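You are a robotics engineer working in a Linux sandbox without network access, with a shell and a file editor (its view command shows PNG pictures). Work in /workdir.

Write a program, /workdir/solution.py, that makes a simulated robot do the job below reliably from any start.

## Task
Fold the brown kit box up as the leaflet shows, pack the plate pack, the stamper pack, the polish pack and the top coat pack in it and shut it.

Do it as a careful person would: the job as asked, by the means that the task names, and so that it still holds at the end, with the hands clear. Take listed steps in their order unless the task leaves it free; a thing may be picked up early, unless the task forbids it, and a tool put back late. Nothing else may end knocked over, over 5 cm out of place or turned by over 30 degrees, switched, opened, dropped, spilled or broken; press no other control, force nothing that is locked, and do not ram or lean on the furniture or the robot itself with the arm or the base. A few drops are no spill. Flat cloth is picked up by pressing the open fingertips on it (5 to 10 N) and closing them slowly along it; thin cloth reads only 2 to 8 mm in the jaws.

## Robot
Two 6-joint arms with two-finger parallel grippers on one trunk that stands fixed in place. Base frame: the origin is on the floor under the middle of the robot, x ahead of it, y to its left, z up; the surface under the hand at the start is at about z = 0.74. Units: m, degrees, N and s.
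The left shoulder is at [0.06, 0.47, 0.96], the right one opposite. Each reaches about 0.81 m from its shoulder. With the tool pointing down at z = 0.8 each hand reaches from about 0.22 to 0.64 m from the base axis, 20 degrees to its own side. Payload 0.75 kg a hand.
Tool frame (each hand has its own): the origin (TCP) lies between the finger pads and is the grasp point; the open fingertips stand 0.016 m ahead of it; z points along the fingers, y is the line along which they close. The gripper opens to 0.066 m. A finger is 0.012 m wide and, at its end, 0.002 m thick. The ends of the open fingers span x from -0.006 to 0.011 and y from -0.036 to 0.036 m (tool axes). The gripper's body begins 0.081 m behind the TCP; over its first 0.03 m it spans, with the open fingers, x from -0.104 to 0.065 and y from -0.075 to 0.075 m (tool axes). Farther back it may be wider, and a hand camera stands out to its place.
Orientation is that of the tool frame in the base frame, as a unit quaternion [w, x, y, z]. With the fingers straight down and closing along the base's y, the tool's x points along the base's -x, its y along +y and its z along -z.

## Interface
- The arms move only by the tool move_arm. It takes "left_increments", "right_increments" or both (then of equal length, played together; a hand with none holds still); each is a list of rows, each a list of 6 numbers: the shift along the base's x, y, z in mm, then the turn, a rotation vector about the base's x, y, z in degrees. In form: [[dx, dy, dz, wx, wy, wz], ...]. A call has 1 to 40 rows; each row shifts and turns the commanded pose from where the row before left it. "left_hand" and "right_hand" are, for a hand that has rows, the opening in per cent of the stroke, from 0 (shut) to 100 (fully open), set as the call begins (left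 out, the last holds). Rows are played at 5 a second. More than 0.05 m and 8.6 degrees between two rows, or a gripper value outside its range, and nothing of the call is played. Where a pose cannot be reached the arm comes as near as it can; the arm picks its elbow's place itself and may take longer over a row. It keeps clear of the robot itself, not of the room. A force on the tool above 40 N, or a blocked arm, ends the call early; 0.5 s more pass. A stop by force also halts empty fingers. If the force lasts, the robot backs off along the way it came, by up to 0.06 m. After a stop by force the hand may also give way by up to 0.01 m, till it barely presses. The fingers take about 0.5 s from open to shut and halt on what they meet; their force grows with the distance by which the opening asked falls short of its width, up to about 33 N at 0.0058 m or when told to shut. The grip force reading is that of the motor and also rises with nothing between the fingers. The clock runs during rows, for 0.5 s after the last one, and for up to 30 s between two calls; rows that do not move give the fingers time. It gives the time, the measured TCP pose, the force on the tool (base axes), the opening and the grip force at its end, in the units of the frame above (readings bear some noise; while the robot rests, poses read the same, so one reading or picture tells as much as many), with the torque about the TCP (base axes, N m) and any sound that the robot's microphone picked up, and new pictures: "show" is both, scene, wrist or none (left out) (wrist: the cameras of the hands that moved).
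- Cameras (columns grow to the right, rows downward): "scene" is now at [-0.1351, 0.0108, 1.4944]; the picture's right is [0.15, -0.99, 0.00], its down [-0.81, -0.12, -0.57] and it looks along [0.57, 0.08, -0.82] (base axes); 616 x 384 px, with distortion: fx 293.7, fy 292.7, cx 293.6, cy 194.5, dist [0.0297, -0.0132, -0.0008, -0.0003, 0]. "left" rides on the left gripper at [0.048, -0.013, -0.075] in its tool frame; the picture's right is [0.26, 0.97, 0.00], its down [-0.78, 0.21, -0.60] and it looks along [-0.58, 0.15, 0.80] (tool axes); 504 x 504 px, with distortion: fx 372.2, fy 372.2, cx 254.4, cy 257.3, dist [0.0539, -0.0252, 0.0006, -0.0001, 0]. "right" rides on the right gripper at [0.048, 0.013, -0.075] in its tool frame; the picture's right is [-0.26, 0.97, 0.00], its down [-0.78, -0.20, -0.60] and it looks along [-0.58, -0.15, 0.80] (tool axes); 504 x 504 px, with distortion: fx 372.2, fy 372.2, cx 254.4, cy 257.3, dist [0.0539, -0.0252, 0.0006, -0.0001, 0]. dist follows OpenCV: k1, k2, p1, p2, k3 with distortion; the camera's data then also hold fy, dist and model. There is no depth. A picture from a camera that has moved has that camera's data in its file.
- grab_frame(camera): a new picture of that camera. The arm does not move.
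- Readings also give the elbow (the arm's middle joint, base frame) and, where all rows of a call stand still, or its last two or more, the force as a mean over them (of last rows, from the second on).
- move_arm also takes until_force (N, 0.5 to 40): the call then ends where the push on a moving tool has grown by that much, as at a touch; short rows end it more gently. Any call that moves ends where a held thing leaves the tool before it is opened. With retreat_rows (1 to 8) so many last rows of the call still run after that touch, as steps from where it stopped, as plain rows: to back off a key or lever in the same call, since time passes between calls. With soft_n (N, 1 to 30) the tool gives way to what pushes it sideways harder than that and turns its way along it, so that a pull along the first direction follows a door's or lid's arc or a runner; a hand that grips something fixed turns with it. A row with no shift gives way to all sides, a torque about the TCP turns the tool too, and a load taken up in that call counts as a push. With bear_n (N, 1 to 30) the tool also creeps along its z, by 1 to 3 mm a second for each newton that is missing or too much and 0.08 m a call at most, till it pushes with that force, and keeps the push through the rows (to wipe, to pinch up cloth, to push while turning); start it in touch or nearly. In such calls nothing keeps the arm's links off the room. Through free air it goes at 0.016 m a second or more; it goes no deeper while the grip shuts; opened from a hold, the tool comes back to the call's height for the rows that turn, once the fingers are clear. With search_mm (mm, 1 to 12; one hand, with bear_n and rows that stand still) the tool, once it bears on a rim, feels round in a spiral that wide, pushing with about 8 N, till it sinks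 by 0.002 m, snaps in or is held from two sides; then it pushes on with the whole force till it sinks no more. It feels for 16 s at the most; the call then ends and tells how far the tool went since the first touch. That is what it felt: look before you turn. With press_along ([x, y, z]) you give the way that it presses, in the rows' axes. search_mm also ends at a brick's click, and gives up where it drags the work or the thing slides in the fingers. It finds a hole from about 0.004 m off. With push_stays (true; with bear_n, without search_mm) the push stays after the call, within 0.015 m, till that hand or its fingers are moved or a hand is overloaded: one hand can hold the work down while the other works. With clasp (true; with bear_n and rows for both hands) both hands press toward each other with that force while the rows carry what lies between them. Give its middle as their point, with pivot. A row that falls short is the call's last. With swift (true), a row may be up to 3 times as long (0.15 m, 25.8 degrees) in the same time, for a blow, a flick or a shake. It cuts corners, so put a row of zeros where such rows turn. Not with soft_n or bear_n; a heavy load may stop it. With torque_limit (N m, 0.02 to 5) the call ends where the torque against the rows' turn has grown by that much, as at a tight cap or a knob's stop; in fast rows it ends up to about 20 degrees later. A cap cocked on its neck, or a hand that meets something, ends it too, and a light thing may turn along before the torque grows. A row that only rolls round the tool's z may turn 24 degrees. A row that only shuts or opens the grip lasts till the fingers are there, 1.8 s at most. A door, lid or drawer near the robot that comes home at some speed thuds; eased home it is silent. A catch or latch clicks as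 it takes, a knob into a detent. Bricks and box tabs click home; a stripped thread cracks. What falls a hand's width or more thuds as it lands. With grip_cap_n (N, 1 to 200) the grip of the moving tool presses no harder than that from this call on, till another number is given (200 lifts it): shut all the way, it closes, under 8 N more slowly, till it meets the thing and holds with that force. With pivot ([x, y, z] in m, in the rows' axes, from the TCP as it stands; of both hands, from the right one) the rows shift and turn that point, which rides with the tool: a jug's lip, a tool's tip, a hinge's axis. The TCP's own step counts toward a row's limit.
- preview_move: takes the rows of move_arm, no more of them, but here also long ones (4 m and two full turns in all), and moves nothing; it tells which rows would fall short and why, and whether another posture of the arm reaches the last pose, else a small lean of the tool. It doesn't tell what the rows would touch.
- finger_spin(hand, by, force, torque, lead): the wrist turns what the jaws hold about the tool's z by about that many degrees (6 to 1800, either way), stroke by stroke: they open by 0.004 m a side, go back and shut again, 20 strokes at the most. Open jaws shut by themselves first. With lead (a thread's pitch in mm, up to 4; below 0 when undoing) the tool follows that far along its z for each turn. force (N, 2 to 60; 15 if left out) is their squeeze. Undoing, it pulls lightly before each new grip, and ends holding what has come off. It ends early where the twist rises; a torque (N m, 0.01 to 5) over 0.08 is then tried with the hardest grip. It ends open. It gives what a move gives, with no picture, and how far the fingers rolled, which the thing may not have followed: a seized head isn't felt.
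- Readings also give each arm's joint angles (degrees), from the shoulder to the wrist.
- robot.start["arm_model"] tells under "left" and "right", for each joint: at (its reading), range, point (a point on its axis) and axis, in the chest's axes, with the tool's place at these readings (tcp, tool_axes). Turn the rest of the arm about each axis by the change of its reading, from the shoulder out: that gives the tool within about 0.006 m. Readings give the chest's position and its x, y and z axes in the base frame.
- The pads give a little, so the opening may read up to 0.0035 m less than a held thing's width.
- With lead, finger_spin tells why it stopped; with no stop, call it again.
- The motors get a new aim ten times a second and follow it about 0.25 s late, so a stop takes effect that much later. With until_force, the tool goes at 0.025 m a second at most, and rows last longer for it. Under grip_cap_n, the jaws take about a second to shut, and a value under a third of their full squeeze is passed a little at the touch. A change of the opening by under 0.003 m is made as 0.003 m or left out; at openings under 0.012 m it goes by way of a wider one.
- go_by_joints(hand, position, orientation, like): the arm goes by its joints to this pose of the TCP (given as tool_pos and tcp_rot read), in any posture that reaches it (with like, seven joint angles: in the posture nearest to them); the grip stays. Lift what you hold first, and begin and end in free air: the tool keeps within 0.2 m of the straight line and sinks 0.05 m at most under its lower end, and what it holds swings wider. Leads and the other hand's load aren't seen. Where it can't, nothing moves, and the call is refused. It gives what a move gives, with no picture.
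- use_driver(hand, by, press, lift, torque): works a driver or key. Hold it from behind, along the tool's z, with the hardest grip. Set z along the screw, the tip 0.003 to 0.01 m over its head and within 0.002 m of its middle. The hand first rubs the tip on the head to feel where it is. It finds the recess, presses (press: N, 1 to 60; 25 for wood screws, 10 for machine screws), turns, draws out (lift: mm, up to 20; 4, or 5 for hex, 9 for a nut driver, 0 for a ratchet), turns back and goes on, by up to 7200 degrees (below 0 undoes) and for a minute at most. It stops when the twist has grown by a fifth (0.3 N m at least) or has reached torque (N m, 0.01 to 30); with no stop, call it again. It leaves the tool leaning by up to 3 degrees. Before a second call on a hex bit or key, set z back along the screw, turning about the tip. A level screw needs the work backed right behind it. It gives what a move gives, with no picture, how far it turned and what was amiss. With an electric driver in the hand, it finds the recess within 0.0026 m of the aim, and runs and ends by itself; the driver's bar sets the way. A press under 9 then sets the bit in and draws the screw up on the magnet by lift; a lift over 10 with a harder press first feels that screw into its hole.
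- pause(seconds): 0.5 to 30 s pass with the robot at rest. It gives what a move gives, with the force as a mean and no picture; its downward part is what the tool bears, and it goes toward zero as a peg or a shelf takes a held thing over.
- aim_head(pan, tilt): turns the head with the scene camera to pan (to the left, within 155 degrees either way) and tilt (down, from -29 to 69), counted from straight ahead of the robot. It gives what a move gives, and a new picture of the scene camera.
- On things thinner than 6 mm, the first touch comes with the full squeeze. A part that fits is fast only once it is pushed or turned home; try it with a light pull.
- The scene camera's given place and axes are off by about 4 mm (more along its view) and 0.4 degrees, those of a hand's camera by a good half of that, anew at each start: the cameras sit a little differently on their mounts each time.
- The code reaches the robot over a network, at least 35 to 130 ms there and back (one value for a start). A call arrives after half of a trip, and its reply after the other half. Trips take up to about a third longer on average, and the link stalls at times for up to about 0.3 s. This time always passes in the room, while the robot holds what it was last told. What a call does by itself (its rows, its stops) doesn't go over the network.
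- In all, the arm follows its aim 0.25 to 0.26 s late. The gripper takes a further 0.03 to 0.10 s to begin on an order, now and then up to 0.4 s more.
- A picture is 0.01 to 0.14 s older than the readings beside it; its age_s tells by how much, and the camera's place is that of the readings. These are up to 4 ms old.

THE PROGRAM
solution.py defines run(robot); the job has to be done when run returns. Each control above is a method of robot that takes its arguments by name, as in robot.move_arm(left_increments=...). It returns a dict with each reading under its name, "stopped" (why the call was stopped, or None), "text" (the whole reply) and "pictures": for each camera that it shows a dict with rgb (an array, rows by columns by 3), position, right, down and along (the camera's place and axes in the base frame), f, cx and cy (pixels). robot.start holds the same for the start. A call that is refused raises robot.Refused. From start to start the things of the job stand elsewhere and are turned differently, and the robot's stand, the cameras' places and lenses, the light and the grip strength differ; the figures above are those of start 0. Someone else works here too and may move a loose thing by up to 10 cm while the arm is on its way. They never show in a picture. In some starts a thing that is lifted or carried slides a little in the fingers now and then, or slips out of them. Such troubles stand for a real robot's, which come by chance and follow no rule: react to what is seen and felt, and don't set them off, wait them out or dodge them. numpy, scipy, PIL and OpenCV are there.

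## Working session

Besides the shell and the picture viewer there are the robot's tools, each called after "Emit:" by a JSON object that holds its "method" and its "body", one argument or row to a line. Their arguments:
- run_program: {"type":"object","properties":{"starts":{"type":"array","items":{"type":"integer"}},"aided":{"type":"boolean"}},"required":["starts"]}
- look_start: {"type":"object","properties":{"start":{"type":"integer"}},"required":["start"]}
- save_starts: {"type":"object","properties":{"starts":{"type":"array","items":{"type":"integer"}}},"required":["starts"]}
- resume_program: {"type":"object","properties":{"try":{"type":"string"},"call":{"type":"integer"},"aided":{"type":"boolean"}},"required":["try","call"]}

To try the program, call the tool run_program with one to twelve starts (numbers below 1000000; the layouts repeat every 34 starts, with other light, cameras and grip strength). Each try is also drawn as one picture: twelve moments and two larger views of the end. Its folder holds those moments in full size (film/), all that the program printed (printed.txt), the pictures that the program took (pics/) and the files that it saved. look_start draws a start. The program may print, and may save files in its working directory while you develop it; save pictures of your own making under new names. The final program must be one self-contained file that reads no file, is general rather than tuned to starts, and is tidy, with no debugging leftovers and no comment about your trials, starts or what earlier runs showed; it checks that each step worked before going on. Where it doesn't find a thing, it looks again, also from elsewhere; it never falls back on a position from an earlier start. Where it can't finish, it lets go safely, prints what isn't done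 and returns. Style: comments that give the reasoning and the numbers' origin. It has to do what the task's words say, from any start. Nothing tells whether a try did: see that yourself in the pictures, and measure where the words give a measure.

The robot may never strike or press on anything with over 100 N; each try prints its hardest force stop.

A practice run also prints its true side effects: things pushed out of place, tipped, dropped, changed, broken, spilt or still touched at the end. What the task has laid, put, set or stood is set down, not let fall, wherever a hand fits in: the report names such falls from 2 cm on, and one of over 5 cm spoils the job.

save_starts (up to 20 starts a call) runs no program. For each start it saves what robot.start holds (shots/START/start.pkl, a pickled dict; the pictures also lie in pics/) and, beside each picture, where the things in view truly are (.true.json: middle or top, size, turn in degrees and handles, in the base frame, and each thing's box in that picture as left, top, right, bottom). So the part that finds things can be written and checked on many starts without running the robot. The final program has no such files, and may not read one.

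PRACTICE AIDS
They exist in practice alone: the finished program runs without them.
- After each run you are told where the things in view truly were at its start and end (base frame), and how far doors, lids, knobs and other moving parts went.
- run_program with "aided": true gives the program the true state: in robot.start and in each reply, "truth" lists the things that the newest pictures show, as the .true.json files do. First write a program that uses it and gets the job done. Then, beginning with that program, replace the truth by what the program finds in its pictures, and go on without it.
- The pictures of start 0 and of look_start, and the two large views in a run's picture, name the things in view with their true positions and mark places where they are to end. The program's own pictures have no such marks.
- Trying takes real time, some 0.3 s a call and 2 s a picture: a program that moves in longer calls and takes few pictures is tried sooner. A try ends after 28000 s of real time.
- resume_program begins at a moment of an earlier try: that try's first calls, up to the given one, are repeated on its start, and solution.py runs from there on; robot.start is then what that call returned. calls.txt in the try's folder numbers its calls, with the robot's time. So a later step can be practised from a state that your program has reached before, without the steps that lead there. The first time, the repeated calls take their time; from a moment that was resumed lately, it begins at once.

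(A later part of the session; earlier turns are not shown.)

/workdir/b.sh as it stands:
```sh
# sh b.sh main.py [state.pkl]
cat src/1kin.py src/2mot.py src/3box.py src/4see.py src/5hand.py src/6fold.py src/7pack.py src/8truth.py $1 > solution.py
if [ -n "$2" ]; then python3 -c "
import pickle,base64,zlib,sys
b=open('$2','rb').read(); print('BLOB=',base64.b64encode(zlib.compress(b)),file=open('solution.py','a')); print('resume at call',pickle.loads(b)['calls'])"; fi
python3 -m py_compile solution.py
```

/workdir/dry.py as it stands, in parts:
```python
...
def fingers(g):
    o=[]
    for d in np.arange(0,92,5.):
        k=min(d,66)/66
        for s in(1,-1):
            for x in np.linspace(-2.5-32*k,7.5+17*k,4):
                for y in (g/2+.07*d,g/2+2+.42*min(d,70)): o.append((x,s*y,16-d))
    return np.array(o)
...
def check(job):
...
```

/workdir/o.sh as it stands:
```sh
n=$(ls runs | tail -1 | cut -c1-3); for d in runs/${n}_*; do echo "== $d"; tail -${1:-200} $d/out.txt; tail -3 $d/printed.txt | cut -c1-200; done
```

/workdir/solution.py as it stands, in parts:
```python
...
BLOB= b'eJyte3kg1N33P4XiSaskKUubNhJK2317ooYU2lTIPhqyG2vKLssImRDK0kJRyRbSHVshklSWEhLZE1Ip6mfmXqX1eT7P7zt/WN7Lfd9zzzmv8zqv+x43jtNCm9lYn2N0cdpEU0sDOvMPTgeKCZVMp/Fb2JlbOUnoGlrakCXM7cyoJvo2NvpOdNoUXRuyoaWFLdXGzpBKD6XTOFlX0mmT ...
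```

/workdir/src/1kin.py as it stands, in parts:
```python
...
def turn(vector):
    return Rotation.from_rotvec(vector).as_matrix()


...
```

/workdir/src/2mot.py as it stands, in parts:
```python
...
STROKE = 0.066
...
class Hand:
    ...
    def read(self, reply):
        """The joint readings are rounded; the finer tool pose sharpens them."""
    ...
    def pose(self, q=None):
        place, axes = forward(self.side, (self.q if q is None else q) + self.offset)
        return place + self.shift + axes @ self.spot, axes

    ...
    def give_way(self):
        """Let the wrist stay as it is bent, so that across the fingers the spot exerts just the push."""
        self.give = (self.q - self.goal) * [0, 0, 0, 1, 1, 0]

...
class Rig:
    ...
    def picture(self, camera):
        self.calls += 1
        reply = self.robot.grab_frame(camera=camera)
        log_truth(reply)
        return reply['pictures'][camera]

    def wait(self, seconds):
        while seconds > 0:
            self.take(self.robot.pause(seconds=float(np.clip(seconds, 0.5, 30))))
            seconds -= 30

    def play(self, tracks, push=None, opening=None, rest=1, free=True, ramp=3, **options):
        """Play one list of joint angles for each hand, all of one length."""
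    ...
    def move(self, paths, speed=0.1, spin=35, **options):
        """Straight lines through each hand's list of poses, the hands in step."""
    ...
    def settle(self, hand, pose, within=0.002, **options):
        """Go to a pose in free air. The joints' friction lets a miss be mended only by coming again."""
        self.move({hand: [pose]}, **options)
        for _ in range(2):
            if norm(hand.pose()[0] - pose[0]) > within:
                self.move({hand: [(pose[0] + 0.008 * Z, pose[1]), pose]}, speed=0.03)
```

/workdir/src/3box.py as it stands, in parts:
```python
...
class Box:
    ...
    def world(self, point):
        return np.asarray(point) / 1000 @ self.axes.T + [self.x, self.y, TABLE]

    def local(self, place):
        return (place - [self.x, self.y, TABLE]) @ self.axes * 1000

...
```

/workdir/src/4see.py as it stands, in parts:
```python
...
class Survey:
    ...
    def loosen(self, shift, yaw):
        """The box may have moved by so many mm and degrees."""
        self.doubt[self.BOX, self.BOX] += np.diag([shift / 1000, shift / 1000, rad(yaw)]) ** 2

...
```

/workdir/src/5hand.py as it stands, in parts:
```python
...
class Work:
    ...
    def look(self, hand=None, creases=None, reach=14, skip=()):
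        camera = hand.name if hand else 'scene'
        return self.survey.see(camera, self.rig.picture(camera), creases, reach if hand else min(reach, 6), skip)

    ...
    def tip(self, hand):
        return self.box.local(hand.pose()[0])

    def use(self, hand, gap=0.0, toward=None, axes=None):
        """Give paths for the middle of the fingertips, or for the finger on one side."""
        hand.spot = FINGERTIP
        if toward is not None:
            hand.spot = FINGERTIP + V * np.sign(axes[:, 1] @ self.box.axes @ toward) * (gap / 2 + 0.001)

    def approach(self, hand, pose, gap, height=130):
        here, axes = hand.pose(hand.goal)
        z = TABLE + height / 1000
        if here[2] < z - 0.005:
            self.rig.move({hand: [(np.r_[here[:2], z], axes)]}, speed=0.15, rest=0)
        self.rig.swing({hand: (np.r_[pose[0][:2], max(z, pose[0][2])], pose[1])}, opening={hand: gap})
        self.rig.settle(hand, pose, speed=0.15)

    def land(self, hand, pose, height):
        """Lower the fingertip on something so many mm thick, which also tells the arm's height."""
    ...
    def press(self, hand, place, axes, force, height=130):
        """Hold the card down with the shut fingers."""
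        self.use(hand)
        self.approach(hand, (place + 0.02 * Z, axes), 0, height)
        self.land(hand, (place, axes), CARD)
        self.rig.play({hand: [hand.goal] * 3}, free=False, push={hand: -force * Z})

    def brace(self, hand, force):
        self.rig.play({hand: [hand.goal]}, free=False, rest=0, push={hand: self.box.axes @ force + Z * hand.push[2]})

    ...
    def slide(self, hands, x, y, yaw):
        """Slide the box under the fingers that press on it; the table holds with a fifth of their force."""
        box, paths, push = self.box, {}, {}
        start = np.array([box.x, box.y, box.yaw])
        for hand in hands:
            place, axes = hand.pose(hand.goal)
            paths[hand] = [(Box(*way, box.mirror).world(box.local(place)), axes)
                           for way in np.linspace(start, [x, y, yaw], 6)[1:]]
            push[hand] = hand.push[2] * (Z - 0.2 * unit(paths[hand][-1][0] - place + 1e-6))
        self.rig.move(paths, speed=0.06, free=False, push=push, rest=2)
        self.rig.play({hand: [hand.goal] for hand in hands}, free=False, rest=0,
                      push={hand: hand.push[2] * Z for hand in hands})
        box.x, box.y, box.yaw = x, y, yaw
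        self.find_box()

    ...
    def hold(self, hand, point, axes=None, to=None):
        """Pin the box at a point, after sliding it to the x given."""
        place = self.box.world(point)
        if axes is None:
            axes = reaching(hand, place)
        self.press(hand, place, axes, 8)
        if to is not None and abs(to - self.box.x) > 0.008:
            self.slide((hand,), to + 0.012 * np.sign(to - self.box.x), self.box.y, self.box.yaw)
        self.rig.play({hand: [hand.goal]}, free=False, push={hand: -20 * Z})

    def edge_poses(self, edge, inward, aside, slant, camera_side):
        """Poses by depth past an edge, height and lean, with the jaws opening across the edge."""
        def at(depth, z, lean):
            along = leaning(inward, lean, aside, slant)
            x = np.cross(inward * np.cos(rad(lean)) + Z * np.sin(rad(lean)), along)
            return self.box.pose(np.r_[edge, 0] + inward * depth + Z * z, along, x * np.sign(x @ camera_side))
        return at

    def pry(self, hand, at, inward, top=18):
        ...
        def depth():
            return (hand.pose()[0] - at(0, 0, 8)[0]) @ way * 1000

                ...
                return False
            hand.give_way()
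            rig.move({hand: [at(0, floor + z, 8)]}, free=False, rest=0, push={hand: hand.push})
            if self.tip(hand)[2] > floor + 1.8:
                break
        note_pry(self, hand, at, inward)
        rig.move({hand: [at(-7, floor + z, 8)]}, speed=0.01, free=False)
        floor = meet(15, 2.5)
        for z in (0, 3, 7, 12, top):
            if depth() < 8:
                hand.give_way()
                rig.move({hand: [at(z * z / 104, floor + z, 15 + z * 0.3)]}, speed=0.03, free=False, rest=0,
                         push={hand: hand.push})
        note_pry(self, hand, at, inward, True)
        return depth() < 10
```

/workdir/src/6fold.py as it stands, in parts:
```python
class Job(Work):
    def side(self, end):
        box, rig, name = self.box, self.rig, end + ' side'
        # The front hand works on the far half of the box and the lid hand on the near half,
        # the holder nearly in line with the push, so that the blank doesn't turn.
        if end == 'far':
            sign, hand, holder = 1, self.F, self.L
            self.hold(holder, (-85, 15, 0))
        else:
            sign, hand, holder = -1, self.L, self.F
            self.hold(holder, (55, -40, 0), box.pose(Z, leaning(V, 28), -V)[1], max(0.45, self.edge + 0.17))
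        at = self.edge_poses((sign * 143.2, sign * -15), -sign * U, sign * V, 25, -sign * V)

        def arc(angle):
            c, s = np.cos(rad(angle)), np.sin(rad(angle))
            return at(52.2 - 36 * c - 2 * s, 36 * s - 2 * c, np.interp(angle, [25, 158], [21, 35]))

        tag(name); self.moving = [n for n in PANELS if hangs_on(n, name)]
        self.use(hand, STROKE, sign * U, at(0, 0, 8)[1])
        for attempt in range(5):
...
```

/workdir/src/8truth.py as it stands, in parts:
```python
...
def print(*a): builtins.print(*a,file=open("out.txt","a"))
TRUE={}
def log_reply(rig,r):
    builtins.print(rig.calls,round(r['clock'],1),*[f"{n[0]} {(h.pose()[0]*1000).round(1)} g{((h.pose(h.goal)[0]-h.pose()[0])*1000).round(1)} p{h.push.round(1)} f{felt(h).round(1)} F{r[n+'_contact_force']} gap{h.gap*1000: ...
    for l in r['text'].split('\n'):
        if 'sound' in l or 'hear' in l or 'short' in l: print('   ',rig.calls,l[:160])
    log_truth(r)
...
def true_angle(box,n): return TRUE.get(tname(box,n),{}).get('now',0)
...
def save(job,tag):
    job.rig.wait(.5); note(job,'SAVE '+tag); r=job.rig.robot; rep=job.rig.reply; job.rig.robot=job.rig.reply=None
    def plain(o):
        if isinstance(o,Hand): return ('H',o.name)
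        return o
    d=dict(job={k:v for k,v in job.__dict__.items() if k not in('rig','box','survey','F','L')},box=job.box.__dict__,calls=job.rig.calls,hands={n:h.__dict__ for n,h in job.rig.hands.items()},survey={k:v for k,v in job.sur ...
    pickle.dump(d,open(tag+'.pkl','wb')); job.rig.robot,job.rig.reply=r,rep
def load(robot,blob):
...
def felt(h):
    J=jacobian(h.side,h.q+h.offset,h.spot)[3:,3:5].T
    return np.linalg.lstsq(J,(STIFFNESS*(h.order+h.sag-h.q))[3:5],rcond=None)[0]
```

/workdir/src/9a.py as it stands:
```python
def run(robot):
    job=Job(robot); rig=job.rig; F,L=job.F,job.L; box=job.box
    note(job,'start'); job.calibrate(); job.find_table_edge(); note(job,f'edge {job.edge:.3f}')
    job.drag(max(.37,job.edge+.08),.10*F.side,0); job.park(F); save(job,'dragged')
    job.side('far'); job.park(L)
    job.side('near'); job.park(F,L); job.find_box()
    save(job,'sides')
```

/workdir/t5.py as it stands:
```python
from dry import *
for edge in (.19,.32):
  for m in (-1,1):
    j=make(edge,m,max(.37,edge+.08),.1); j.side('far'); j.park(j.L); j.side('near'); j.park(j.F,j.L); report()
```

Emit:
{"method": "resume_program", "body": {
  "try": "runs/034_start3",
  "call": 36,
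  "aided": true
}}

```text
start 3: the program ran to its end; ended at 321 s after 249 calls; force stops 0; side effects: kit box is still touched; picture: runs/036_start3/film.png
truly, at the start (base frame, m): brown kit box middle [0.416, 0.059, 0.741], turned 163.0 degrees; plate pack middle [0.347, -0.395, 0.749], turned 107.0 degrees; brown kit box inside top [0.416, 0.057, 0.742], turned 163.0 degrees; stamper pack middle [0.579, -0.411, 0.753], turned -32.0 degrees; polish pack middle [0.581, 0.299, 0.753], turned -165.0 degrees; top coat pack middle [0.437, 0.38, 0.753], turned 15.0 degrees; brown kit box right front ear middle [0.34, 0.209, 0.741], turned to -0.0 degrees (shut 90.0, open 0.0); brown kit box front wall middle [0.451, 0.174, 0.741], turned to -0.0 degrees (shut 90.0, open 0.0); brown kit box wall top middle [0.46, 0.201, 0.741], turned to -0.0 degrees (shut 90.0, open 0.0); brown kit box inner wall middle [0.468, 0.228, 0.741], turned to -0.0 degrees (shut 90.0, open 0.0); brown kit box lid middle [0.346, -0.169, 0.741], turned to 0.0 degrees (shut 90.0, open 0.0); brown kit box right side middle [0.304, 0.093, 0.741], turned to 0.0 degrees (shut 90.0, open 0.0); brown kit box right lid wing middle [0.242, -0.141, 0.741], turned to 0.0 degrees (shut 90.0, open 0.0); brown kit box back wall middle [0.381, -0.057, 0.741], turned to -0.0 degrees (shut 90.0, open 0.0); brown kit box right back ear middle [0.269, -0.022, 0.741], turned to 0.0 degrees (shut 90.0, open 0.0); brown kit box lid flap middle [0.313, -0.277, 0.741], turned to 0.0 degrees (shut 90.0, open 0.0)
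truly, at the end (base frame, m): brown kit box middle [0.463, 0.089, 0.741], turned -174.0 degrees; plate pack middle [0.347, -0.395, 0.749], turned 107.0 degrees; brown kit box inside top [0.464, 0.088, 0.742], turned -174.0 degrees; polish pack middle [0.587, 0.301, 0.753], turned -163.0 degrees; top coat pack middle [0.437, 0.38, 0.753], turned 15.0 degrees; brown kit box right side middle [0.347, 0.078, 0.741], turned to 0.4 degrees (shut 90.0, open 0.0); brown kit box left side middle [0.58, 0.101, 0.741], turned to 0.0 degrees (shut 90.0, open 0.0); brown kit box front wall middle [0.451, 0.21, 0.741], turned to 0.0 degrees (shut 90.0, open 0.0); brown kit box left front ear middle [0.567, 0.222, 0.741], turned to 0.0 degrees (shut 90.0, open 0.0); brown kit box right back ear middle [0.36, -0.042, 0.741], turned to 0.0 degrees (shut 90.0, open 0.0); brown kit box wall top middle [0.448, 0.238, 0.741], turned to 0.1 degrees (shut 90.0, open 0.0); brown kit box inner wall middle [0.446, 0.266, 0.741], turned to 0.0 degrees (shut 90.0, open 0.0); brown kit box back wall middle [0.476, -0.031, 0.741], turned to 0.0 degrees (shut 90.0, open 0.0); brown kit box right front ear middle [0.335, 0.198, 0.741], turned to 0.0 degrees (shut 90.0, open 0.0); brown kit box left back ear middle [0.592, -0.018, 0.741], turned to 0.0 degrees (shut 90.0, open 0.0); brown kit box right lid wing middle [0.38, -0.162, 0.741], turned to 0.1 degrees (shut 90.0, open 0.0)
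truly, parts that move: brown kit box right front ear turns from 90 (shut) to 0 (open) degrees: -0 at the start, -0 to -0 on the way, 0 at the end; brown kit box front wall turns from 90 (shut) to 0 (open) degrees: -0 at the start, -0 to -0 on the way, 0 at the end; brown kit box wall top turns from 90 (shut) to 0 (open) degrees: -0 at the start, -0 to 0.1 on the way, 0.1 at the end; brown kit box inner wall turns from 90 (shut) to 0 (open) degrees: -0 at the start, -0 to -0 on the way, 0 at the end; brown kit box lid turns from 90 (shut) to 0 (open) degrees: 0 at the start, 0 to 0 on the way, -0 at the end; brown kit box right side turns from 90 (shut) to 0 (open) degrees: 0 at the start, 0 to 9.9 on the way, 0.4 at the end; brown kit box right lid wing turns from 90 (shut) to 0 (open) degrees: 0 at the start, 0 to 0.1 on the way, 0.1 at the end; brown kit box back wall turns from 90 (shut) to 0 (open) degrees: -0 at the start, -0 to -0 on the way, 0 at the end
```

```bash
cd /workdir; sh o.sh; sed -n '12,36p' runs/036_start3/trace.txt | sed 's/l \[.* r \[/[/' | cut -c1-130; sed -n '20p;30p' runs/036_start3/trace.txt | cut -c1-130
```

```text
== runs/036_start3
45 74s found 0.87  | 453 92 -8.3 / 442 94 -8
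47 77s SAVE held  | 453 92 -8.3 / 442 94 -8
   pry -0.8 z2.9 f2.0,-0.7 | -0.6 z2.6 f2.0,-0.0 | 5.5 z4.1 f1.6,0.2 | 4.7 z2.6 f0.6,-0.1 | 5.1 z2.5 f1.4,-0.0 | 8.1 z2.8 f0.9,0.1
25 True 2.3
   pry 0.4 z2.3 f3.1,-1.7 | 0.4 z2.3 f2.0,-0.1 | 2.1 z4.3 f2.0,-0.0 | 1.4 z2.4 f1.2,-0.0 | 1.6 z2.0 f1.4,-0.2 | 2.4 z9.7 f0.7,0.6
25 True 9.9
   pry -0.2 z1.9 f2.8,-0.4 | -0.3 z1.9 f2.1,-0.1 | 0.4 z4.5 f2.0,0.1 | -0.4 z2.3 f2.2,-1.0 | -0.3 z2.3 f2.4,-0.2 | 1.2 z10.0 f2.8,0.5
25 True 9.7
   pry -0.3 z1.2 f1.8,0.8 | -0.4 z1.1 f2.0,-0.2 | 0.3 z3.1 f1.9,0.2 | -0.2 z1.2 f2.0,-0.6 | -0.1 z1.2 f2.5,-0.3 | 5.1 z6.4 f1.3,-0.6
18 True 7.6
   pry -0.0 z1.1 f3.2,-1.2 | 0.0 z1.1 f1.9,-0.1 | 0.9 z3.5 f1.7,0.0 | 0.6 z1.3 f2.1,-0.8 | 0.6 z1.3 f2.3,-1.0 | 3.8 z8.5 f1.9,0.5
18 True 9.3
   pry -0.2 z1.2 f3.5,-1.4 | -0.1 z1.2 f1.8,-0.2 | 0.4 z3.2 f2.0,-0.1 | 0.3 z1.4 f1.8,-0.7 | 0.4 z1.3 f2.0,-0.6 | 14.7 z6.8 f-0.1,0.3
18 False 0.4
49 81.6 [303.5  87.2 787.3] g[-3.7  1.6  2.7] p[0. 0. 0.] f[1.5 1.8 0.8] F[-1.1, -6.3, 1.8] gap65.9 0.0
50 83.1 [301.8  87.8 787.3] g[-2.   1.1  2.7] p[0. 0. 0.] f[-1.3 -1.3 -0.6] F[0.7, 1.3, 3.5] gap65.9 0.0
51 84.7 [300.7  87.6 786.5] g[-1.   1.3  3.5] p[0. 0. 0.] f[-0.8 -1.2 -0.6] F[0.9, 2.2, 3.1] gap65.9 0.0
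53 85.7 [301.8  87.  785.1] g[-0.8  1.5  3.9] p[0. 0. 0.] f[-0.4 -0.6 -0.3] F[2.2, 2.9, 2.7] gap65.9 0.1
54 87.8 [301.7  86.8 744.6] g[-2.1  3.7  3.4] p[0. 0. 0.] f[0.1 0.3 0.1] F[-4.1, -11.4, 3.8] gap65.9 0.0
55 89.4 [299.1  90.1 749.3] g[ 0.4  0.4 -1.3] p[0. 0. 0.] f[0.8 0.3 0.1] F[-2.9, -5.5, 5.0] gap65.9 0.0
56 90.6 [299.7  91.1 743.5] g[-0.1 -0.6 -5.4] p[0. 0. 0.] f[1.1 1.1 0.6] F[-5.7, -17.0, 10.3] gap65.9 0.4
57 92.9 [305.2  92.5 742.9] g[ 0.3 -3.4 -5.6] p[ 3.  -0.4  0. ] f[2.1 0.4 0.3] F[-13.5, -13.6, 8.1] gap65.9 1.4
58 93.7 [305.4  92.7 742.9] g[ 0.2 -3.7 -5.6] p[ 2.  -0.3  0. ] f[ 0.9 -0.3 -0.1] F[-8.0, -6.7, 10.1] gap65.9 0.5
59 94.5 [305.4  92.8 742.6] g[ 0.1 -3.7 -5.4] p[ 2.  -0.3  0. ] f[ 2.  -0.3 -0. ] F[-8.9, -5.0, 9.3] gap65.9 0.9
60 95.2 [305.4  92.5 742.6] g[ 0.1 -3.4 -1.9] p[ 2.  -0.3  0. ] f[ 0.6 -1.  -0.4] F[1.5, 18.4, -3.4] gap65.9 0.9
61 96.0 [305.2  92.5 742.8] g[ 0.3 -3.4 -1.1] p[ 2.  -0.3  0. ] f[ 0.9 -0.2 -0. ] F[-0.6, 11.5, -3.3] gap65.9 0.6
62 96.7 [305.5  92.  742.9] g[ 0.  -3.  -0.2] p[ 2.  -0.3  0. ] f[ 0.6 -1.1 -0.4] F[-2.7, 10.5, -4.7] gap65.9 0.6
63 97.5 [305.7  91.6 742.8] g[-0.2 -2.5  0.9] p[ 2.  -0.3  0. ] f[ 1.6 -0.1  0.1] F[-0.3, 14.9, -3.3] gap65.9 1.1
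64 98.2 [305.7  91.3 742.6] g[-0.2 -2.3  2.1] p[ 2.  -0.3  0. ] f[ 1.8 -0.4 -0. ] F[-0.5, 15.6, -4.3] gap65.9 0.7
65 99.0 [305.8  91.2 742.7] g[-0.3 -2.1  3. ] p[ 2.  -0.3  0. ] f[ 1.8 -0.5 -0.1] F[-1.9, 11.4, -5.2] gap65.9 1.0
66 99.8 [305.9  90.9 742.7] g[-0.4 -1.9  4. ] p[ 2.  -0.3  0. ] f[ 1.3 -0.1  0. ] F[-1.5, 9.6, -6.4] gap65.9 0.7
67 100.5 [306.1  90.4 742.6] g[-0.5 -1.3  5.1] p[ 2.  -0.3  0. ] f[ 1.5 -0.   0.1] F[-0.9, 13.6, -6.5] gap65.9 0.9
68 101.3 [306.3  89.8 742.8] g[-0.8 -0.7  5.9] p[ 2.  -0.3  0. ] f[1.9 0.1 0.2] F[-0.8, 12.5, -5.8] gap65.9 0.9
69 102.0 [306.8  89.  742.7] g[-1.3  0.   7. ] p[ 2.  -0.3  0. ] f[1.7 0.  0.1] F[-3.4, 7.2, -4.8] gap65.9 0.3
70 102.8 [307.1  88.1 742.8] g[-1.6  1.   7.9] p[ 2.  -0.3  0. ] f[1.8 0.4 0.3] F[-4.6, 2.1, -5.0] gap65.9 1.4
71 103.6 [307.6  86.7 742.7] g[-2.1  2.4  9.1] p[ 2.  -0.3  0. ] f[2.1 0.8 0.5] F[-5.3, 3.1, -6.2] gap65.9 0.9
72 104.4 [308.   85.7 742.6] g[-2.5  3.4 10.1] p[ 2.  -0.3  0. ] f[0.8 0.5 0.3] F[-2.2, 10.5, -6.0] gap65.9 0.8
73 105.2 [308.6  84.8 742.6] g[-3.1  4.3 11.2] p[ 2.  -0.3  0. ] f[1.7 0.  0.2] F[-1.8, 13.5, -7.2] gap65.9 0.5
74 105.9 [308.6  84.4 743.6] g[-3.1  4.6 11.1] p[ 2.  -0.3  0. ] f[2.  0.2 0.3] F[-0.9, 15.7, -8.1] gap65.9 0.8
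58 93.7 l [518.2 131.4 744.1] g[ 1.4  3.8 -5. ] p[ -2.    0.3 -20. ] f[ 0.1  2.7 -1.2] F[-2.7, -4.0, 30.5] gap0.0 19.7 r [305.4  9
68 101.3 l [519.  131.4 744.2] g[ 0.6  3.8 -5. ] p[ -2.    0.3 -20. ] f[-0.2  2.7 -1.2] F[-2.8, -2.8, 29.0] gap0.0 19.7 r [306.3  
```

```bash
cd /workdir
python3 - <<'E'
s=open('src/8truth.py').read()
s=s.replace("def log_reply(rig,r):\n","""def log_reply(rig,r):
    pickle.dump([(n,h.q,h.order,h.goal,h.heading,h.push,r[n+'_contact_force']) for n,h in rig.hands.items()],open('joints.pkl','ab'))
""")
open('src/8truth.py','w').write(s)
s=open('src/5hand.py').read()
s=s.replace('''"""Hold the card down with the shut fingers."""''','''"""Hold the card down with both open fingers, so that it cannot turn under them."""''').replace("self.approach(hand, (place + 0.02 * Z, axes), 0, height)","self.approach(hand, (place + 0.015 * Z, axes), STROKE, height)")
s=s.replace('''            paths[hand] = [(Box(*way, box.mirror).world(box.local(place)), axes)
                           for way''','''            paths[hand] = [(Box(*way, box.mirror).world(box.local(place)), turn(Z * (way[2] - box.yaw)) @ axes)
                           for way''')
s=s.replace("self.slide((hand,), to + 0.012 * np.sign(to - self.box.x), self.box.y, self.box.yaw)","self.slide((hand,), to + 0.008 * np.sign(to - self.box.x), self.box.y, 0)")
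s=s.replace('''        for z in (0, 3, 7, 12, top):
            if depth() < 8:
                hand.give_way()
                rig.move({hand: [at(z * z / 104, floor + z, 15 + z * 0.3)]}, speed=0.03, free=False, rest=0,
                         push={hand: hand.push})
''','''        for z in range(0, 36, 4):
            risen = self.tip(hand)[2] - floor
            if depth() > 8 or risen > top:
                break
            hand.give_way()
            rig.move({hand: [at(risen ** 2 / 104, floor + z, 15 + risen * 0.3)]}, speed=0.03, free=False, rest=0,
                     push={hand: hand.push})
''').replace("top=18","top=14")
open('src/5hand.py','w').write(s)
s=open('src/6fold.py').read()
s=s.replace("self.hold(holder, (-85, 15, 0))","self.hold(holder, (-75, 15, 0))").replace("(55, -40, 0)","(30, -45, 0)")
open('src/6fold.py','w').write(s)
E
python3 t5.py; sh b.sh src/9a.py
```

```text
far side: F:far side=0 F:far front ear=0 | near side: hands=14 F:far side=7 F:far front ear=5
near side: hands=14 F:far side=7 F:far front ear=5 | far side: F:far side=0 F:far front ear=0
near side: hands=14 F:far side=7 F:far front ear=5 | far side: F:far side=0 F:far front ear=0
near side: hands=14 F:far side=7 F:far front ear=5 | far side: F:far side=0 F:far front ear=0
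```

```bash
cd /workdir; sed -i 's/(30, -45, 0)/(28, -60, 0)/; s/(sign \* 143.2, sign \* -15)/(sign * 143.2, sign * -20)/' src/6fold.py; python3 t5.py | head -1; sh b.sh src/9a.py
```

```text
far side: F:far side=0 F:far front ear=0 | near side: hands=28 F:far side=10 F:far front ear=7
```

Emit:
{"method": "run_program", "body": {
  "starts": [3,18,1],
  "aided": true
}}

```text
start 3: the program ran to its end; ended at 266 s after 199 calls; force stops 0; side effects: none; picture: runs/037_start3/film.png
truly, at the start (base frame, m): brown kit box middle [0.416, 0.059, 0.741], turned 163.0 degrees; plate pack middle [0.347, -0.395, 0.749], turned 107.0 degrees; brown kit box inside top [0.416, 0.057, 0.742], turned 163.0 degrees; stamper pack middle [0.579, -0.411, 0.753], turned -32.0 degrees; polish pack middle [0.581, 0.299, 0.753], turned -165.0 degrees; top coat pack middle [0.437, 0.38, 0.753], turned 15.0 degrees; brown kit box right front ear middle [0.34, 0.209, 0.741], turned to -0.0 degrees (shut 90.0, open 0.0); brown kit box front wall middle [0.451, 0.174, 0.741], turned to -0.0 degrees (shut 90.0, open 0.0); brown kit box wall top middle [0.46, 0.201, 0.741], turned to -0.0 degrees (shut 90.0, open 0.0); brown kit box inner wall middle [0.468, 0.228, 0.741], turned to -0.0 degrees (shut 90.0, open 0.0); brown kit box lid middle [0.346, -0.169, 0.741], turned to 0.0 degrees (shut 90.0, open 0.0); brown kit box right side middle [0.304, 0.093, 0.741], turned to 0.0 degrees (shut 90.0, open 0.0); brown kit box right lid wing middle [0.242, -0.141, 0.741], turned to 0.0 degrees (shut 90.0, open 0.0); brown kit box back wall middle [0.381, -0.057, 0.741], turned to -0.0 degrees (shut 90.0, open 0.0); brown kit box right back ear middle [0.269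, -0.022, 0.741], turned to 0.0 degrees (shut 90.0, open 0.0); brown kit box lid flap middle [0.313, -0.277, 0.741], turned to 0.0 degrees (shut 90.0, open 0.0)
truly, at the end (base frame, m): brown kit box middle [0.427, 0.099, 0.741], turned 178.0 degrees; plate pack middle [0.347, -0.395, 0.749], turned 107.0 degrees; brown kit box inside top [0.427, 0.097, 0.742], turned 178.0 degrees; stamper pack middle [0.579, -0.411, 0.753], turned -32.0 degrees; polish pack middle [0.581, 0.299, 0.753], turned -165.0 degrees; top coat pack middle [0.437, 0.38, 0.753], turned 15.0 degrees; brown kit box right front ear middle [0.337, 0.223, 0.766], turned to -1.0 degrees (shut 90.0, open 0.0); brown kit box inner wall middle [0.434, 0.276, 0.741], turned to 0.1 degrees (shut 90.0, open 0.0); brown kit box wall top middle [0.433, 0.248, 0.741], turned to -0.1 degrees (shut 90.0, open 0.0); brown kit box lid flap middle [0.414, -0.252, 0.741], turned to 0.1 degrees (shut 90.0, open 0.0); brown kit box front wall middle [0.432, 0.219, 0.741], turned to 0.0 degrees (shut 90.0, open 0.0); brown kit box left front ear middle [0.529, 0.216, 0.766], turned to -0.6 degrees (shut 90.0, open 0.0); brown kit box right side middle [0.333, 0.102, 0.767], turned to 82.4 degrees (shut 90.0, open 0.0); brown kit box right lid wing middle [0.31, -0.139, 0.741], turned to 0.1 degrees (shut 90.0, open 0.0); brown kit box lid middle [0.419, -0.139, 0.741], turned to -0.0 degrees (shut 90.0, open 0.0); brown kit box left lid wing middle [0.527, -0.147, 0.741], turned to 0.1 degrees (shut 90.0, open 0.0)
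truly, parts that move: brown kit box right front ear turns from 90 (shut) to 0 (open) degrees: -0 at the start, -3.9 to 0.1 on the way, -1 at the end; brown kit box front wall turns from 90 (shut) to 0 (open) degrees: -0 at the start, -0 to -0 on the way, 0 at the end; brown kit box wall top turns from 90 (shut) to 0 (open) degrees: -0 at the start, -0.2 to -0 on the way, -0.1 at the end; brown kit box inner wall turns from 90 (shut) to 0 (open) degrees: -0 at the start, -0 to 0.2 on the way, 0.1 at the end; brown kit box lid turns from 90 (shut) to 0 (open) degrees: 0 at the start, 0 to 0 on the way, -0 at the end; brown kit box right side turns from 90 (shut) to 0 (open) degrees: 0 at the start, 0 to 139.5 on the way, 82.4 at the end; brown kit box right lid wing turns from 90 (shut) to 0 (open) degrees: 0 at the start, 0 to 0.1 on the way, 0.1 at the end; brown kit box back wall turns from 90 (shut) to 0 (open) degrees: -0 at the start, -0 to -0 on the way, -0 at the end

start 18: the program ran to its end; ended at 283 s after 197 calls; force stops 0; side effects: none; picture: runs/037_start18/film.png
truly, at the start (base frame, m): brown kit box middle [0.438, 0.108, 0.741], turned 163.0 degrees; plate pack middle [0.334, -0.393, 0.749], turned 101.0 degrees; brown kit box inside top [0.437, 0.107, 0.742], turned 163.0 degrees; stamper pack middle [0.516, -0.332, 0.753], turned 89.0 degrees; polish pack middle [0.35, 0.336, 0.753], turned 73.0 degrees; top coat pack middle [0.456, 0.511, 0.753], turned -50.0 degrees; brown kit box lid middle [0.369, -0.12, 0.741], turned to 0.0 degrees (shut 90.0, open 0.0); brown kit box right lid wing middle [0.264, -0.092, 0.741], turned to 0.0 degrees (shut 90.0, open 0.0); brown kit box right front ear middle [0.361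, 0.258, 0.741], turned to -0.0 degrees (shut 90.0, open 0.0); brown kit box back wall middle [0.403, -0.008, 0.741], turned to -0.0 degrees (shut 90.0, open 0.0); brown kit box wall top middle [0.481, 0.25, 0.741], turned to -0.0 degrees (shut 90.0, open 0.0); brown kit box front wall middle [0.473, 0.223, 0.741], turned to -0.0 degrees (shut 90.0, open 0.0); brown kit box inner wall middle [0.489, 0.277, 0.741], turned to -0.0 degrees (shut 90.0, open 0.0); brown kit box lid flap middle [0.336, -0.228, 0.741], turned to 0.0 degrees (shut 90.0, open 0.0); brown kit box right back ear middle [0.291, 0.027, 0.741], turned to 0.0 degrees (shut 90.0, open 0.0); brown kit box left lid wing middle [0.471, -0.155, 0.741], turned to 0.0 degrees (shut 90.0, open 0.0)
truly, at the end (base frame, m): brown kit box middle [0.437, 0.105, 0.741], turned 177.0 degrees; plate pack middle [0.334, -0.393, 0.749], turned 101.0 degrees; brown kit box inside top [0.437, 0.104, 0.742], turned 177.0 degrees; stamper pack middle [0.516, -0.332, 0.753], turned 89.0 degrees; polish pack middle [0.335, 0.341, 0.753], turned 54.0 degrees; top coat pack middle [0.456, 0.511, 0.753], turned -50.0 degrees; brown kit box right front ear middle [0.347, 0.231, 0.766], turned to 0.0 degrees (shut 90.0, open 0.0); brown kit box inner wall middle [0.446, 0.282, 0.741], turned to 0.2 degrees (shut 90.0, open 0.0); brown kit box wall top middle [0.444, 0.254, 0.741], turned to 0.0 degrees (shut 90.0, open 0.0); brown kit box lid flap middle [0.421, -0.245, 0.741], turned to 0.0 degrees (shut 90.0, open 0.0); brown kit box front wall middle [0.443, 0.226, 0.741], turned to 0.0 degrees (shut 90.0, open 0.0); brown kit box right side middle [0.342, 0.109, 0.767], turned to 79.3 degrees (shut 90.0, open 0.0);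 brown kit box left front ear middle [0.538, 0.222, 0.767], turned to -4.4 degrees (shut 90.0, open 0.0); brown kit box right lid wing middle [0.318, -0.131, 0.741], turned to 0.1 degrees (shut 90.0, open 0.0); brown kit box lid middle [0.426, -0.133, 0.741], turned to 0.0 degrees (shut 90.0, open 0.0); brown kit box left side middle [0.53, 0.1, 0.767], turned to 85.5 degrees (shut 90.0, open 0.0)
truly, parts that move: brown kit box lid turns from 90 (shut) to 0 (open) degrees: 0 at the start, 0 to 0 on the way, 0 at the end; brown kit box right lid wing turns from 90 (shut) to 0 (open) degrees: 0 at the start, 0 to 0.1 on the way, 0.1 at the end; brown kit box right front ear turns from 90 (shut) to 0 (open) degrees: -0 at the start, -0 to -0 on the way, 0 at the end; brown kit box back wall turns from 90 (shut) to 0 (open) degrees: -0 at the start, -0 to -0 on the way, -0 at the end; brown kit box wall top turns from 90 (shut) to 0 (open) degrees: -0 at the start, -0.1 to 0.1 on the way, 0 at the end; brown kit box front wall turns from 90 (shut) to 0 (open) degrees: -0 at the start, -0 to -0 on the way, 0 at the end; brown kit box inner wall turns from 90 (shut) to 0 (open) degrees: -0 at the start, -0 to 0.2 on the way, 0.2 at the end; brown kit box lid flap turns from 90 (shut) to 0 (open) degrees: 0 at the start, 0 to 0 on the way, 0 at the end

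start 1: the program ran to its end; ended at 313 s after 218 calls; force stops 0; side effects: none; picture: runs/037_start1/film.png
truly, at the start (base frame, m): brown kit box middle [0.481, 0.132, 0.741], turned 167.0 degrees; plate pack middle [0.548, -0.4, 0.749], turned 40.0 degrees; brown kit box inside top [0.481, 0.131, 0.742], turned 167.0 degrees; stamper pack middle [0.429, -0.386, 0.753], turned -25.0 degrees; polish pack middle [0.507, 0.464, 0.753], turned -156.0 degrees; top coat pack middle [0.651, 0.375, 0.753], turned 170.0 degrees; brown kit box right lid wing middle [0.323, -0.08, 0.741], turned to 0.0 degrees (shut 90.0, open 0.0); brown kit box right side middle [0.366, 0.158, 0.741], turned to 0.0 degrees (shut 90.0, open 0.0); brown kit box lid middle [0.429, -0.1, 0.741], turned to 0.0 degrees (shut 90.0, open 0.0); brown kit box right front ear middle [0.393, 0.276, 0.741], turned to -0.0 degrees (shut 90.0, open 0.0); brown kit box lid flap middle [0.405, -0.21, 0.741], turned to 0.0 degrees (shut 90.0, open 0.0); brown kit box right back ear middle [0.341, 0.04, 0.741], turned to 0.0 degrees (shut 90.0, open 0.0); brown kit box front wall middle [0.507, 0.25, 0.741], turned to -0.0 degrees (shut 90.0, open 0.0); brown kit box wall top middle [0.513, 0.278, 0.741], turned to -0.0 degrees (shut 90.0, open 0.0); brown kit box back wall middle [0.455, 0.014, 0.741], turned to -0.0 degrees (shut 90.0, open 0.0); brown kit box inner wall middle [0.519, 0.305, 0.741], turned to -0.0 degrees (shut 90.0, open 0.0)
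truly, at the end (base frame, m): brown kit box middle [0.454, 0.102, 0.741], turned 176.0 degrees; plate pack middle [0.548, -0.4, 0.749], turned 40.0 degrees; brown kit box inside top [0.454, 0.1, 0.742], turned 176.0 degrees; stamper pack middle [0.429, -0.386, 0.753], turned -25.0 degrees; polish pack middle [0.507, 0.464, 0.753], turned -156.0 degrees; top coat pack middle [0.651, 0.375, 0.753], turned 170.0 degrees; brown kit box right front ear middle [0.366, 0.229, 0.766], turned to -0.2 degrees (shut 90.0, open 0.0); brown kit box inner wall middle [0.465, 0.278, 0.741], turned to 0.1 degrees (shut 90.0, open 0.0); brown kit box wall top middle [0.463, 0.25, 0.741], turned to 0.1 degrees (shut 90.0, open 0.0); brown kit box lid flap middle [0.432, -0.248, 0.741], turned to 0.0 degrees (shut 90.0, open 0.0); brown kit box front wall middle [0.461, 0.222, 0.741], turned to 0.0 degrees (shut 90.0, open 0.0); brown kit box right side middle [0.358, 0.108, 0.767], turned to 80.4 degrees (shut 90.0, open 0.0); brown kit box left front ear middle [0.557, 0.217, 0.766], turned to -0.7 degrees (shut 90.0, open 0.0); brown kit box right lid wing middle [0.331, -0.133, 0.741], turned to 0.1 degrees (shut 90.0, open 0.0); brown kit box lid middle [0.439, -0.136, 0.741], turned to -0.0 degrees (shut 90.0, open 0.0)
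truly, parts that move: brown kit box right lid wing turns from 90 (shut) to 0 (open) degrees: 0 at the start, 0 to 0.1 on the way, 0.1 at the end; brown kit box right side turns from 90 (shut) to 0 (open) degrees: 0 at the start, -5.3 to 136.3 on the way, 80.4 at the end; brown kit box lid turns from 90 (shut) to 0 (open) degrees: 0 at the start, 0 to 0 on the way, -0 at the end; brown kit box right front ear turns from 90 (shut) to 0 (open) degrees: -0 at the start, -0.2 to 1.1 on the way, -0.2 at the end; brown kit box lid flap turns from 90 (shut) to 0 (open) degrees: 0 at the start, 0 to 0 on the way, 0 at the end; brown kit box right back ear turns from 90 (shut) to 0 (open) degrees: 0 at the start, -0.2 to 0 on the way, -0.2 at the end; brown kit box front wall turns from 90 (shut) to 0 (open) degrees: -0 at the start, -0 to -0 on the way, 0 at the end; brown kit box wall top turns from 90 (shut) to 0 (open) degrees: -0 at the start, -0 to 0.1 on the way, 0.1 at the end
```

```bash
cd /workdir; sh o.sh
```

```text
== runs/037_start1
2 3s start  | 486 132 -12.5 / 481 132 -13
17 32s edge 0.301  | 486 134 -12.4 / 481 132 -13
    landed left -2.6
32 57s found 0.57  | 408 108 -3.9 / 403 107 -4
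36 64s SAVE dragged  | 408 108 -3.9 / 402 105 -4
   pry -0.7 z2.7 f1.6,0.2 | -0.3 z2.7 f2.0,-0.0 | -0.3 z4.8 f2.2,0.0 | -0.4 z2.2 f3.0,0.6 | -0.2 z2.9 f2.8,0.2 | 8.2 z16.4 f0.1,0.0
72 118s held ns=0/-3 | 408 107 -3.6 / 402 106 -4
78 123s measured far side fs=-2 ns=0 | 409 105 -3.4 / 402 105 -4
   pry 0.2 z2.2 f2.6,0.4 | 0.3 z2.4 f1.8,-0.1 | 0.5 z3.9 f2.0,-0.0 | 0.3 z2.2 f4.1,1.1 | 0.4 z2.8 f2.5,0.1 | 9.8 z22.3 f1.6,0.5
110 168s held fs=-2 ns=0 | 409 104 -3.3 / 402 105 -4
116 173s measured far side fs=-2 ns=0/-3 | 410 104 -3.3 / 402 105 -4
   pry 0.7 z2.2 f1.9,0.1 | 0.7 z2.2 f2.0,-0.0 | 0.9 z4.0 f1.9,-0.0 | 1.0 z2.2 f1.4,0.3 | 1.1 z2.3 f2.4,0.1 | 4.0 z19.2 f1.8,0.2
149 218s held fs=-2/143 ffe=0/-10 fbe=0/-10 ns=0/-5 | 409 103 -3.3 / 401 106 -3
155 224s measured far side fs=90/84 ns=0/-4 | 414 104 -4.1 / 401 106 -3
167 245s found 0.80 fs=86/80 | 457 99 -4.5 / 451 98 -5
    landed right -8.7
   pry -1.7 z-3.8 f2.3,-0.5 | -1.7 z-4.4 f1.8,-0.7 | -1.2 z-0.4 f1.8,0.2 | -0.9 z1.7 f1.7,0.2 | -0.7 z1.5 f1.9,-0.2 | 2.5 z17.5 f3.0,-0.2
207 299s held fs=85/80 ns=0/136 | 457 101 -4.5 / 454 100 -4
213 304s measured near side fs=82 ns=79 | 462 101 -3.6 / 454 100 -4
217 312s found 0.94 fs=82/80? ns=79 | 459 103 -3.5 / 454 102 -4
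218 313s SAVE sides fs=82/80? ns=79 | 459 103 -3.5 / 454 102 -4
== runs/037_start18
2 3s start  | 445 108 -16.4 / 438 108 -17
17 32s edge 0.256  | 445 107 -16.5 / 438 108 -17
32 57s found 0.64  | 401 104 -7.2 / 393 105 -8
36 63s SAVE dragged  | 401 104 -7.2 / 392 104 -8
    landed right 2.5
   pry -1.5 z2.3 f2.1,0.0 | -1.4 z2.5 f2.0,-0.0 | -1.3 z4.3 f2.0,-0.0 | -1.9 z2.5 f2.3,0.4 | -1.8 z2.7 f2.2,0.0 | 2.5 z22.3 f0.7,0.1
74 119s held fs=0/3 | 400 104 -7.1 / 393 105 -8
80 124s measured far side fs=1 | 402 102 -6.9 / 393 105 -8
   pry -0.3 z2.4 f4.5,0.6 | -0.6 z2.5 f2.0,-0.0 | -0.4 z5.0 f2.6,0.1 | 0.2 z2.2 f3.4,0.6 | 0.1 z2.4 f2.5,0.1 | 2.8 z20.5 f2.7,0.2
117 175s held fs=1/145 ffe=0/-17 fbe=0/-17 | 402 101 -7.0 / 393 106 -7
123 180s measured far side fs=90/86 ffe=0/-4 fbe=0/-4 | 406 100 -7.6 / 393 106 -7
135 200s found 0.85 fs=89/86 ffe=0/-4? fbe=0/-4 | 441 99 -4.4 / 432 100 -5
   pry 26.2 z3.2 f1.4,0.1 | 28.9 z2.9 f1.5,-0.2 | 28.9 z2.9 f1.5,-0.2
   pry -0.0 z1.2 f1.9,-1.0 | -0.1 z1.2 f1.6,-0.2 | 1.1 z4.6 f1.8,0.1 | 1.0 z1.6 f1.6,0.7 | 0.9 z1.8 f1.2,-0.2 | 3.5 z16.3 f1.2,1.2
186 269s held fs=89/86 ffe=0/-4 fbe=0/-4 ns=0/134 | 439 100 -4.7 / 438 103 -3
192 274s measured near side fs=87 ffe=0/-4 fbe=0/-4 ns=105/79 | 443 100 -3.7 / 438 103 -3
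196 282s found 0.92 fs=88 ffe=0/-4 fbe=0/-4? ns=105/79 | 446 105 -2.6 / 437 105 -3
197 283s SAVE sides fs=88 ffe=0/-4 fbe=0/-4? ns=105/79 | 446 105 -2.6 / 437 105 -3
== runs/037_start3
2 3s start  | 428 52 -17.1 / 416 59 -17
17 32s edge 0.256  | 425 55 -17.0 / 416 59 -17
    landed left 3.3
29 51s found 0.64  | 396 97 -4.2 / 386 99 -4
33 57s SAVE dragged  | 396 97 -4.2 / 384 100 -4
    landed right 2.6
   pry 0.4 z2.9 f1.0,0.0 | 0.9 z3.0 f2.0,-0.0 | 1.1 z5.2 f1.9,-0.0 | 0.5 z2.6 f2.3,0.5 | 0.8 z2.7 f2.5,0.1 | 13.3 z18.0 f1.5,0.4
   pry 0.7 z2.5 f3.5,0.8 | 0.9 z2.6 f2.0,-0.0 | 8.5 z5.2 f2.2,0.6 | 1.0 z2.6 f2.5,0.5 | 1.0 z3.6 f1.7,-0.0 | 13.4 z8.2 f0.5,0.3
   pry -0.1 z2.4 f0.4,-0.1 | 1.1 z2.5 f1.9,-0.0 | 1.3 z4.3 f1.9,-0.0 | 0.7 z2.4 f0.9,0.2 | 1.0 z2.5 f2.4,0.1 | 4.0 z19.9 f2.5,0.3
124 170s held fs=0/142 ffe=0/-8 fbe=0/-8 | 397 95 -3.9 / 385 103 -4
130 176s measured far side fs=90/84 | 403 94 -4.7 / 385 103 -4
142 195s found 0.84 fs=87/77 | 436 92 -4.4 / 425 95 -4
   pry -0.6 z2.1 f2.8,-0.6 | -0.6 z2.2 f2.0,-0.3 | 27.1 z6.5 f0.6,-0.4 | -0.2 z2.2 f1.4,0.0 | -0.2 z2.2 f2.5,0.1 | 6.3 z19.7 f0.1,0.6
188 252s held fs=87/77 ns=0/140 nfe=0/-4 nbe=0/-4 | 433 92 -4.5 / 428 96 -2
194 257s measured near side fs=83/77 ns=81 | 434 92 -2.7 / 428 96 -2
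198 264s found 0.94 fs=83/77? ns=81 | 438 97 -2.3 / 427 99 -2
199 266s SAVE sides fs=83/77? ns=81 | 438 97 -2.3 / 427 99 -2
```

```bash
cd /workdir; cat > src/9d.py <<'E'
def trial(self,hand,at,inward,name,l1,h1,l2,f2,l3):
        rig, way = self.rig, self.box.axes @ inward
        def depth(): return (hand.pose()[0] - at(0, 0, 8)[0]) @ way * 1000
        def st(t):
            rig.picture(hand.name); return f' {t}:{depth():.1f} z{self.tip(hand)[2]:.1f} f{felt(hand)@way:.1f} A{true_angle(self.box,name)}'
        def meet(lean, force):
            rig.settle(hand, at(-6, 8, lean), within=0.004, speed=0.03)
            floor = self.land(hand, at(-6, 0, lean), 0)
            low = self.box.local(hand.pose(hand.goal)[0])[2]
            rig.move({hand: [at(0, low, lean)]}, speed=0.004, free=False, push={hand: way * 3}, ramp=9)
            for _ in range(2):
                hand.give_way()
                rig.play({hand: [hand.goal]}, free=False, rest=0, push={hand: way * force})
            return floor,low
        floor,low = meet(l1, 2); o=f'{l1},{h1},{l2},{f2},{l3}'
        for z in range(-2, 16):
            hand.give_way()
            rig.move({hand: [at(0, floor + z, l1)]}, free=False, rest=0, push={hand: hand.push})
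            if self.tip(hand)[2] > floor + h1: break
        o+=st('up')
        rig.move({hand: [at(-7, floor + z, l1)]}, speed=0.01, free=False); o+=st('off')
        floor,low = meet(l2, f2); o+=st('meet')
        if l3!=l2:
            rig.move({hand: [at(0, low, l3)]}, spin=15, free=False, push={hand: hand.push}); hand.give_way(); rig.play({hand: [hand.goal]}, free=False, rest=0, push={hand: way * f2}); o+=st('roll')
        rig.wait(3); o+=st('wait')
        rig.move({hand: [at(z * z / 104, floor + z, l3 + z * 0.3) for z in (0, 6, 13)]}, speed=0.03, free=False, push={hand: hand.push})
        print(o+st('top'))
def run(robot):
    job=load(robot,BLOB); rig=job.rig; F,L=job.F,job.L; box=job.box
    sign, hand, holder = 1, F, L
    job.hold(holder, (-75, 15, 0)); save(job,'held')
    for slant,*var in ((25,8,1.8,15,2.5,15),(25,8,1.8,8,2.5,22),(25,8,1.8,8,2.5,8),(25,8,1.8,22,2.5,22),(25,8,3,8,4,22),(25,8,3,15,4,15),(25,4,1.8,4,2.5,20)):
        at = job.edge_poses((sign * 143.2, -20), -U, sign * V, slant, -sign * V)
        job.use(hand, STROKE, sign * U, at(0, 0, 8)[1])
        job.approach(hand, at(-8, 50, 8), STROKE, height=50); job.survey.loosen(3, 1.5); job.look(hand, reach=20); job.brace(holder, sign * 2 * U)
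        trial(job,hand,at,-U,'far side',*var)
        rig.move({hand: [at(-10, 15, 15)]}, speed=.15, free=False)
        rig.move({hand: [at(-10, 25, 8),at(8,25,8),at(8,-2,8),at(8,25,8)]}, speed=.1, free=False)
E
sh b.sh src/9d.py runs/037_start18/dragged.pkl
```

```text
resume at call 36
```

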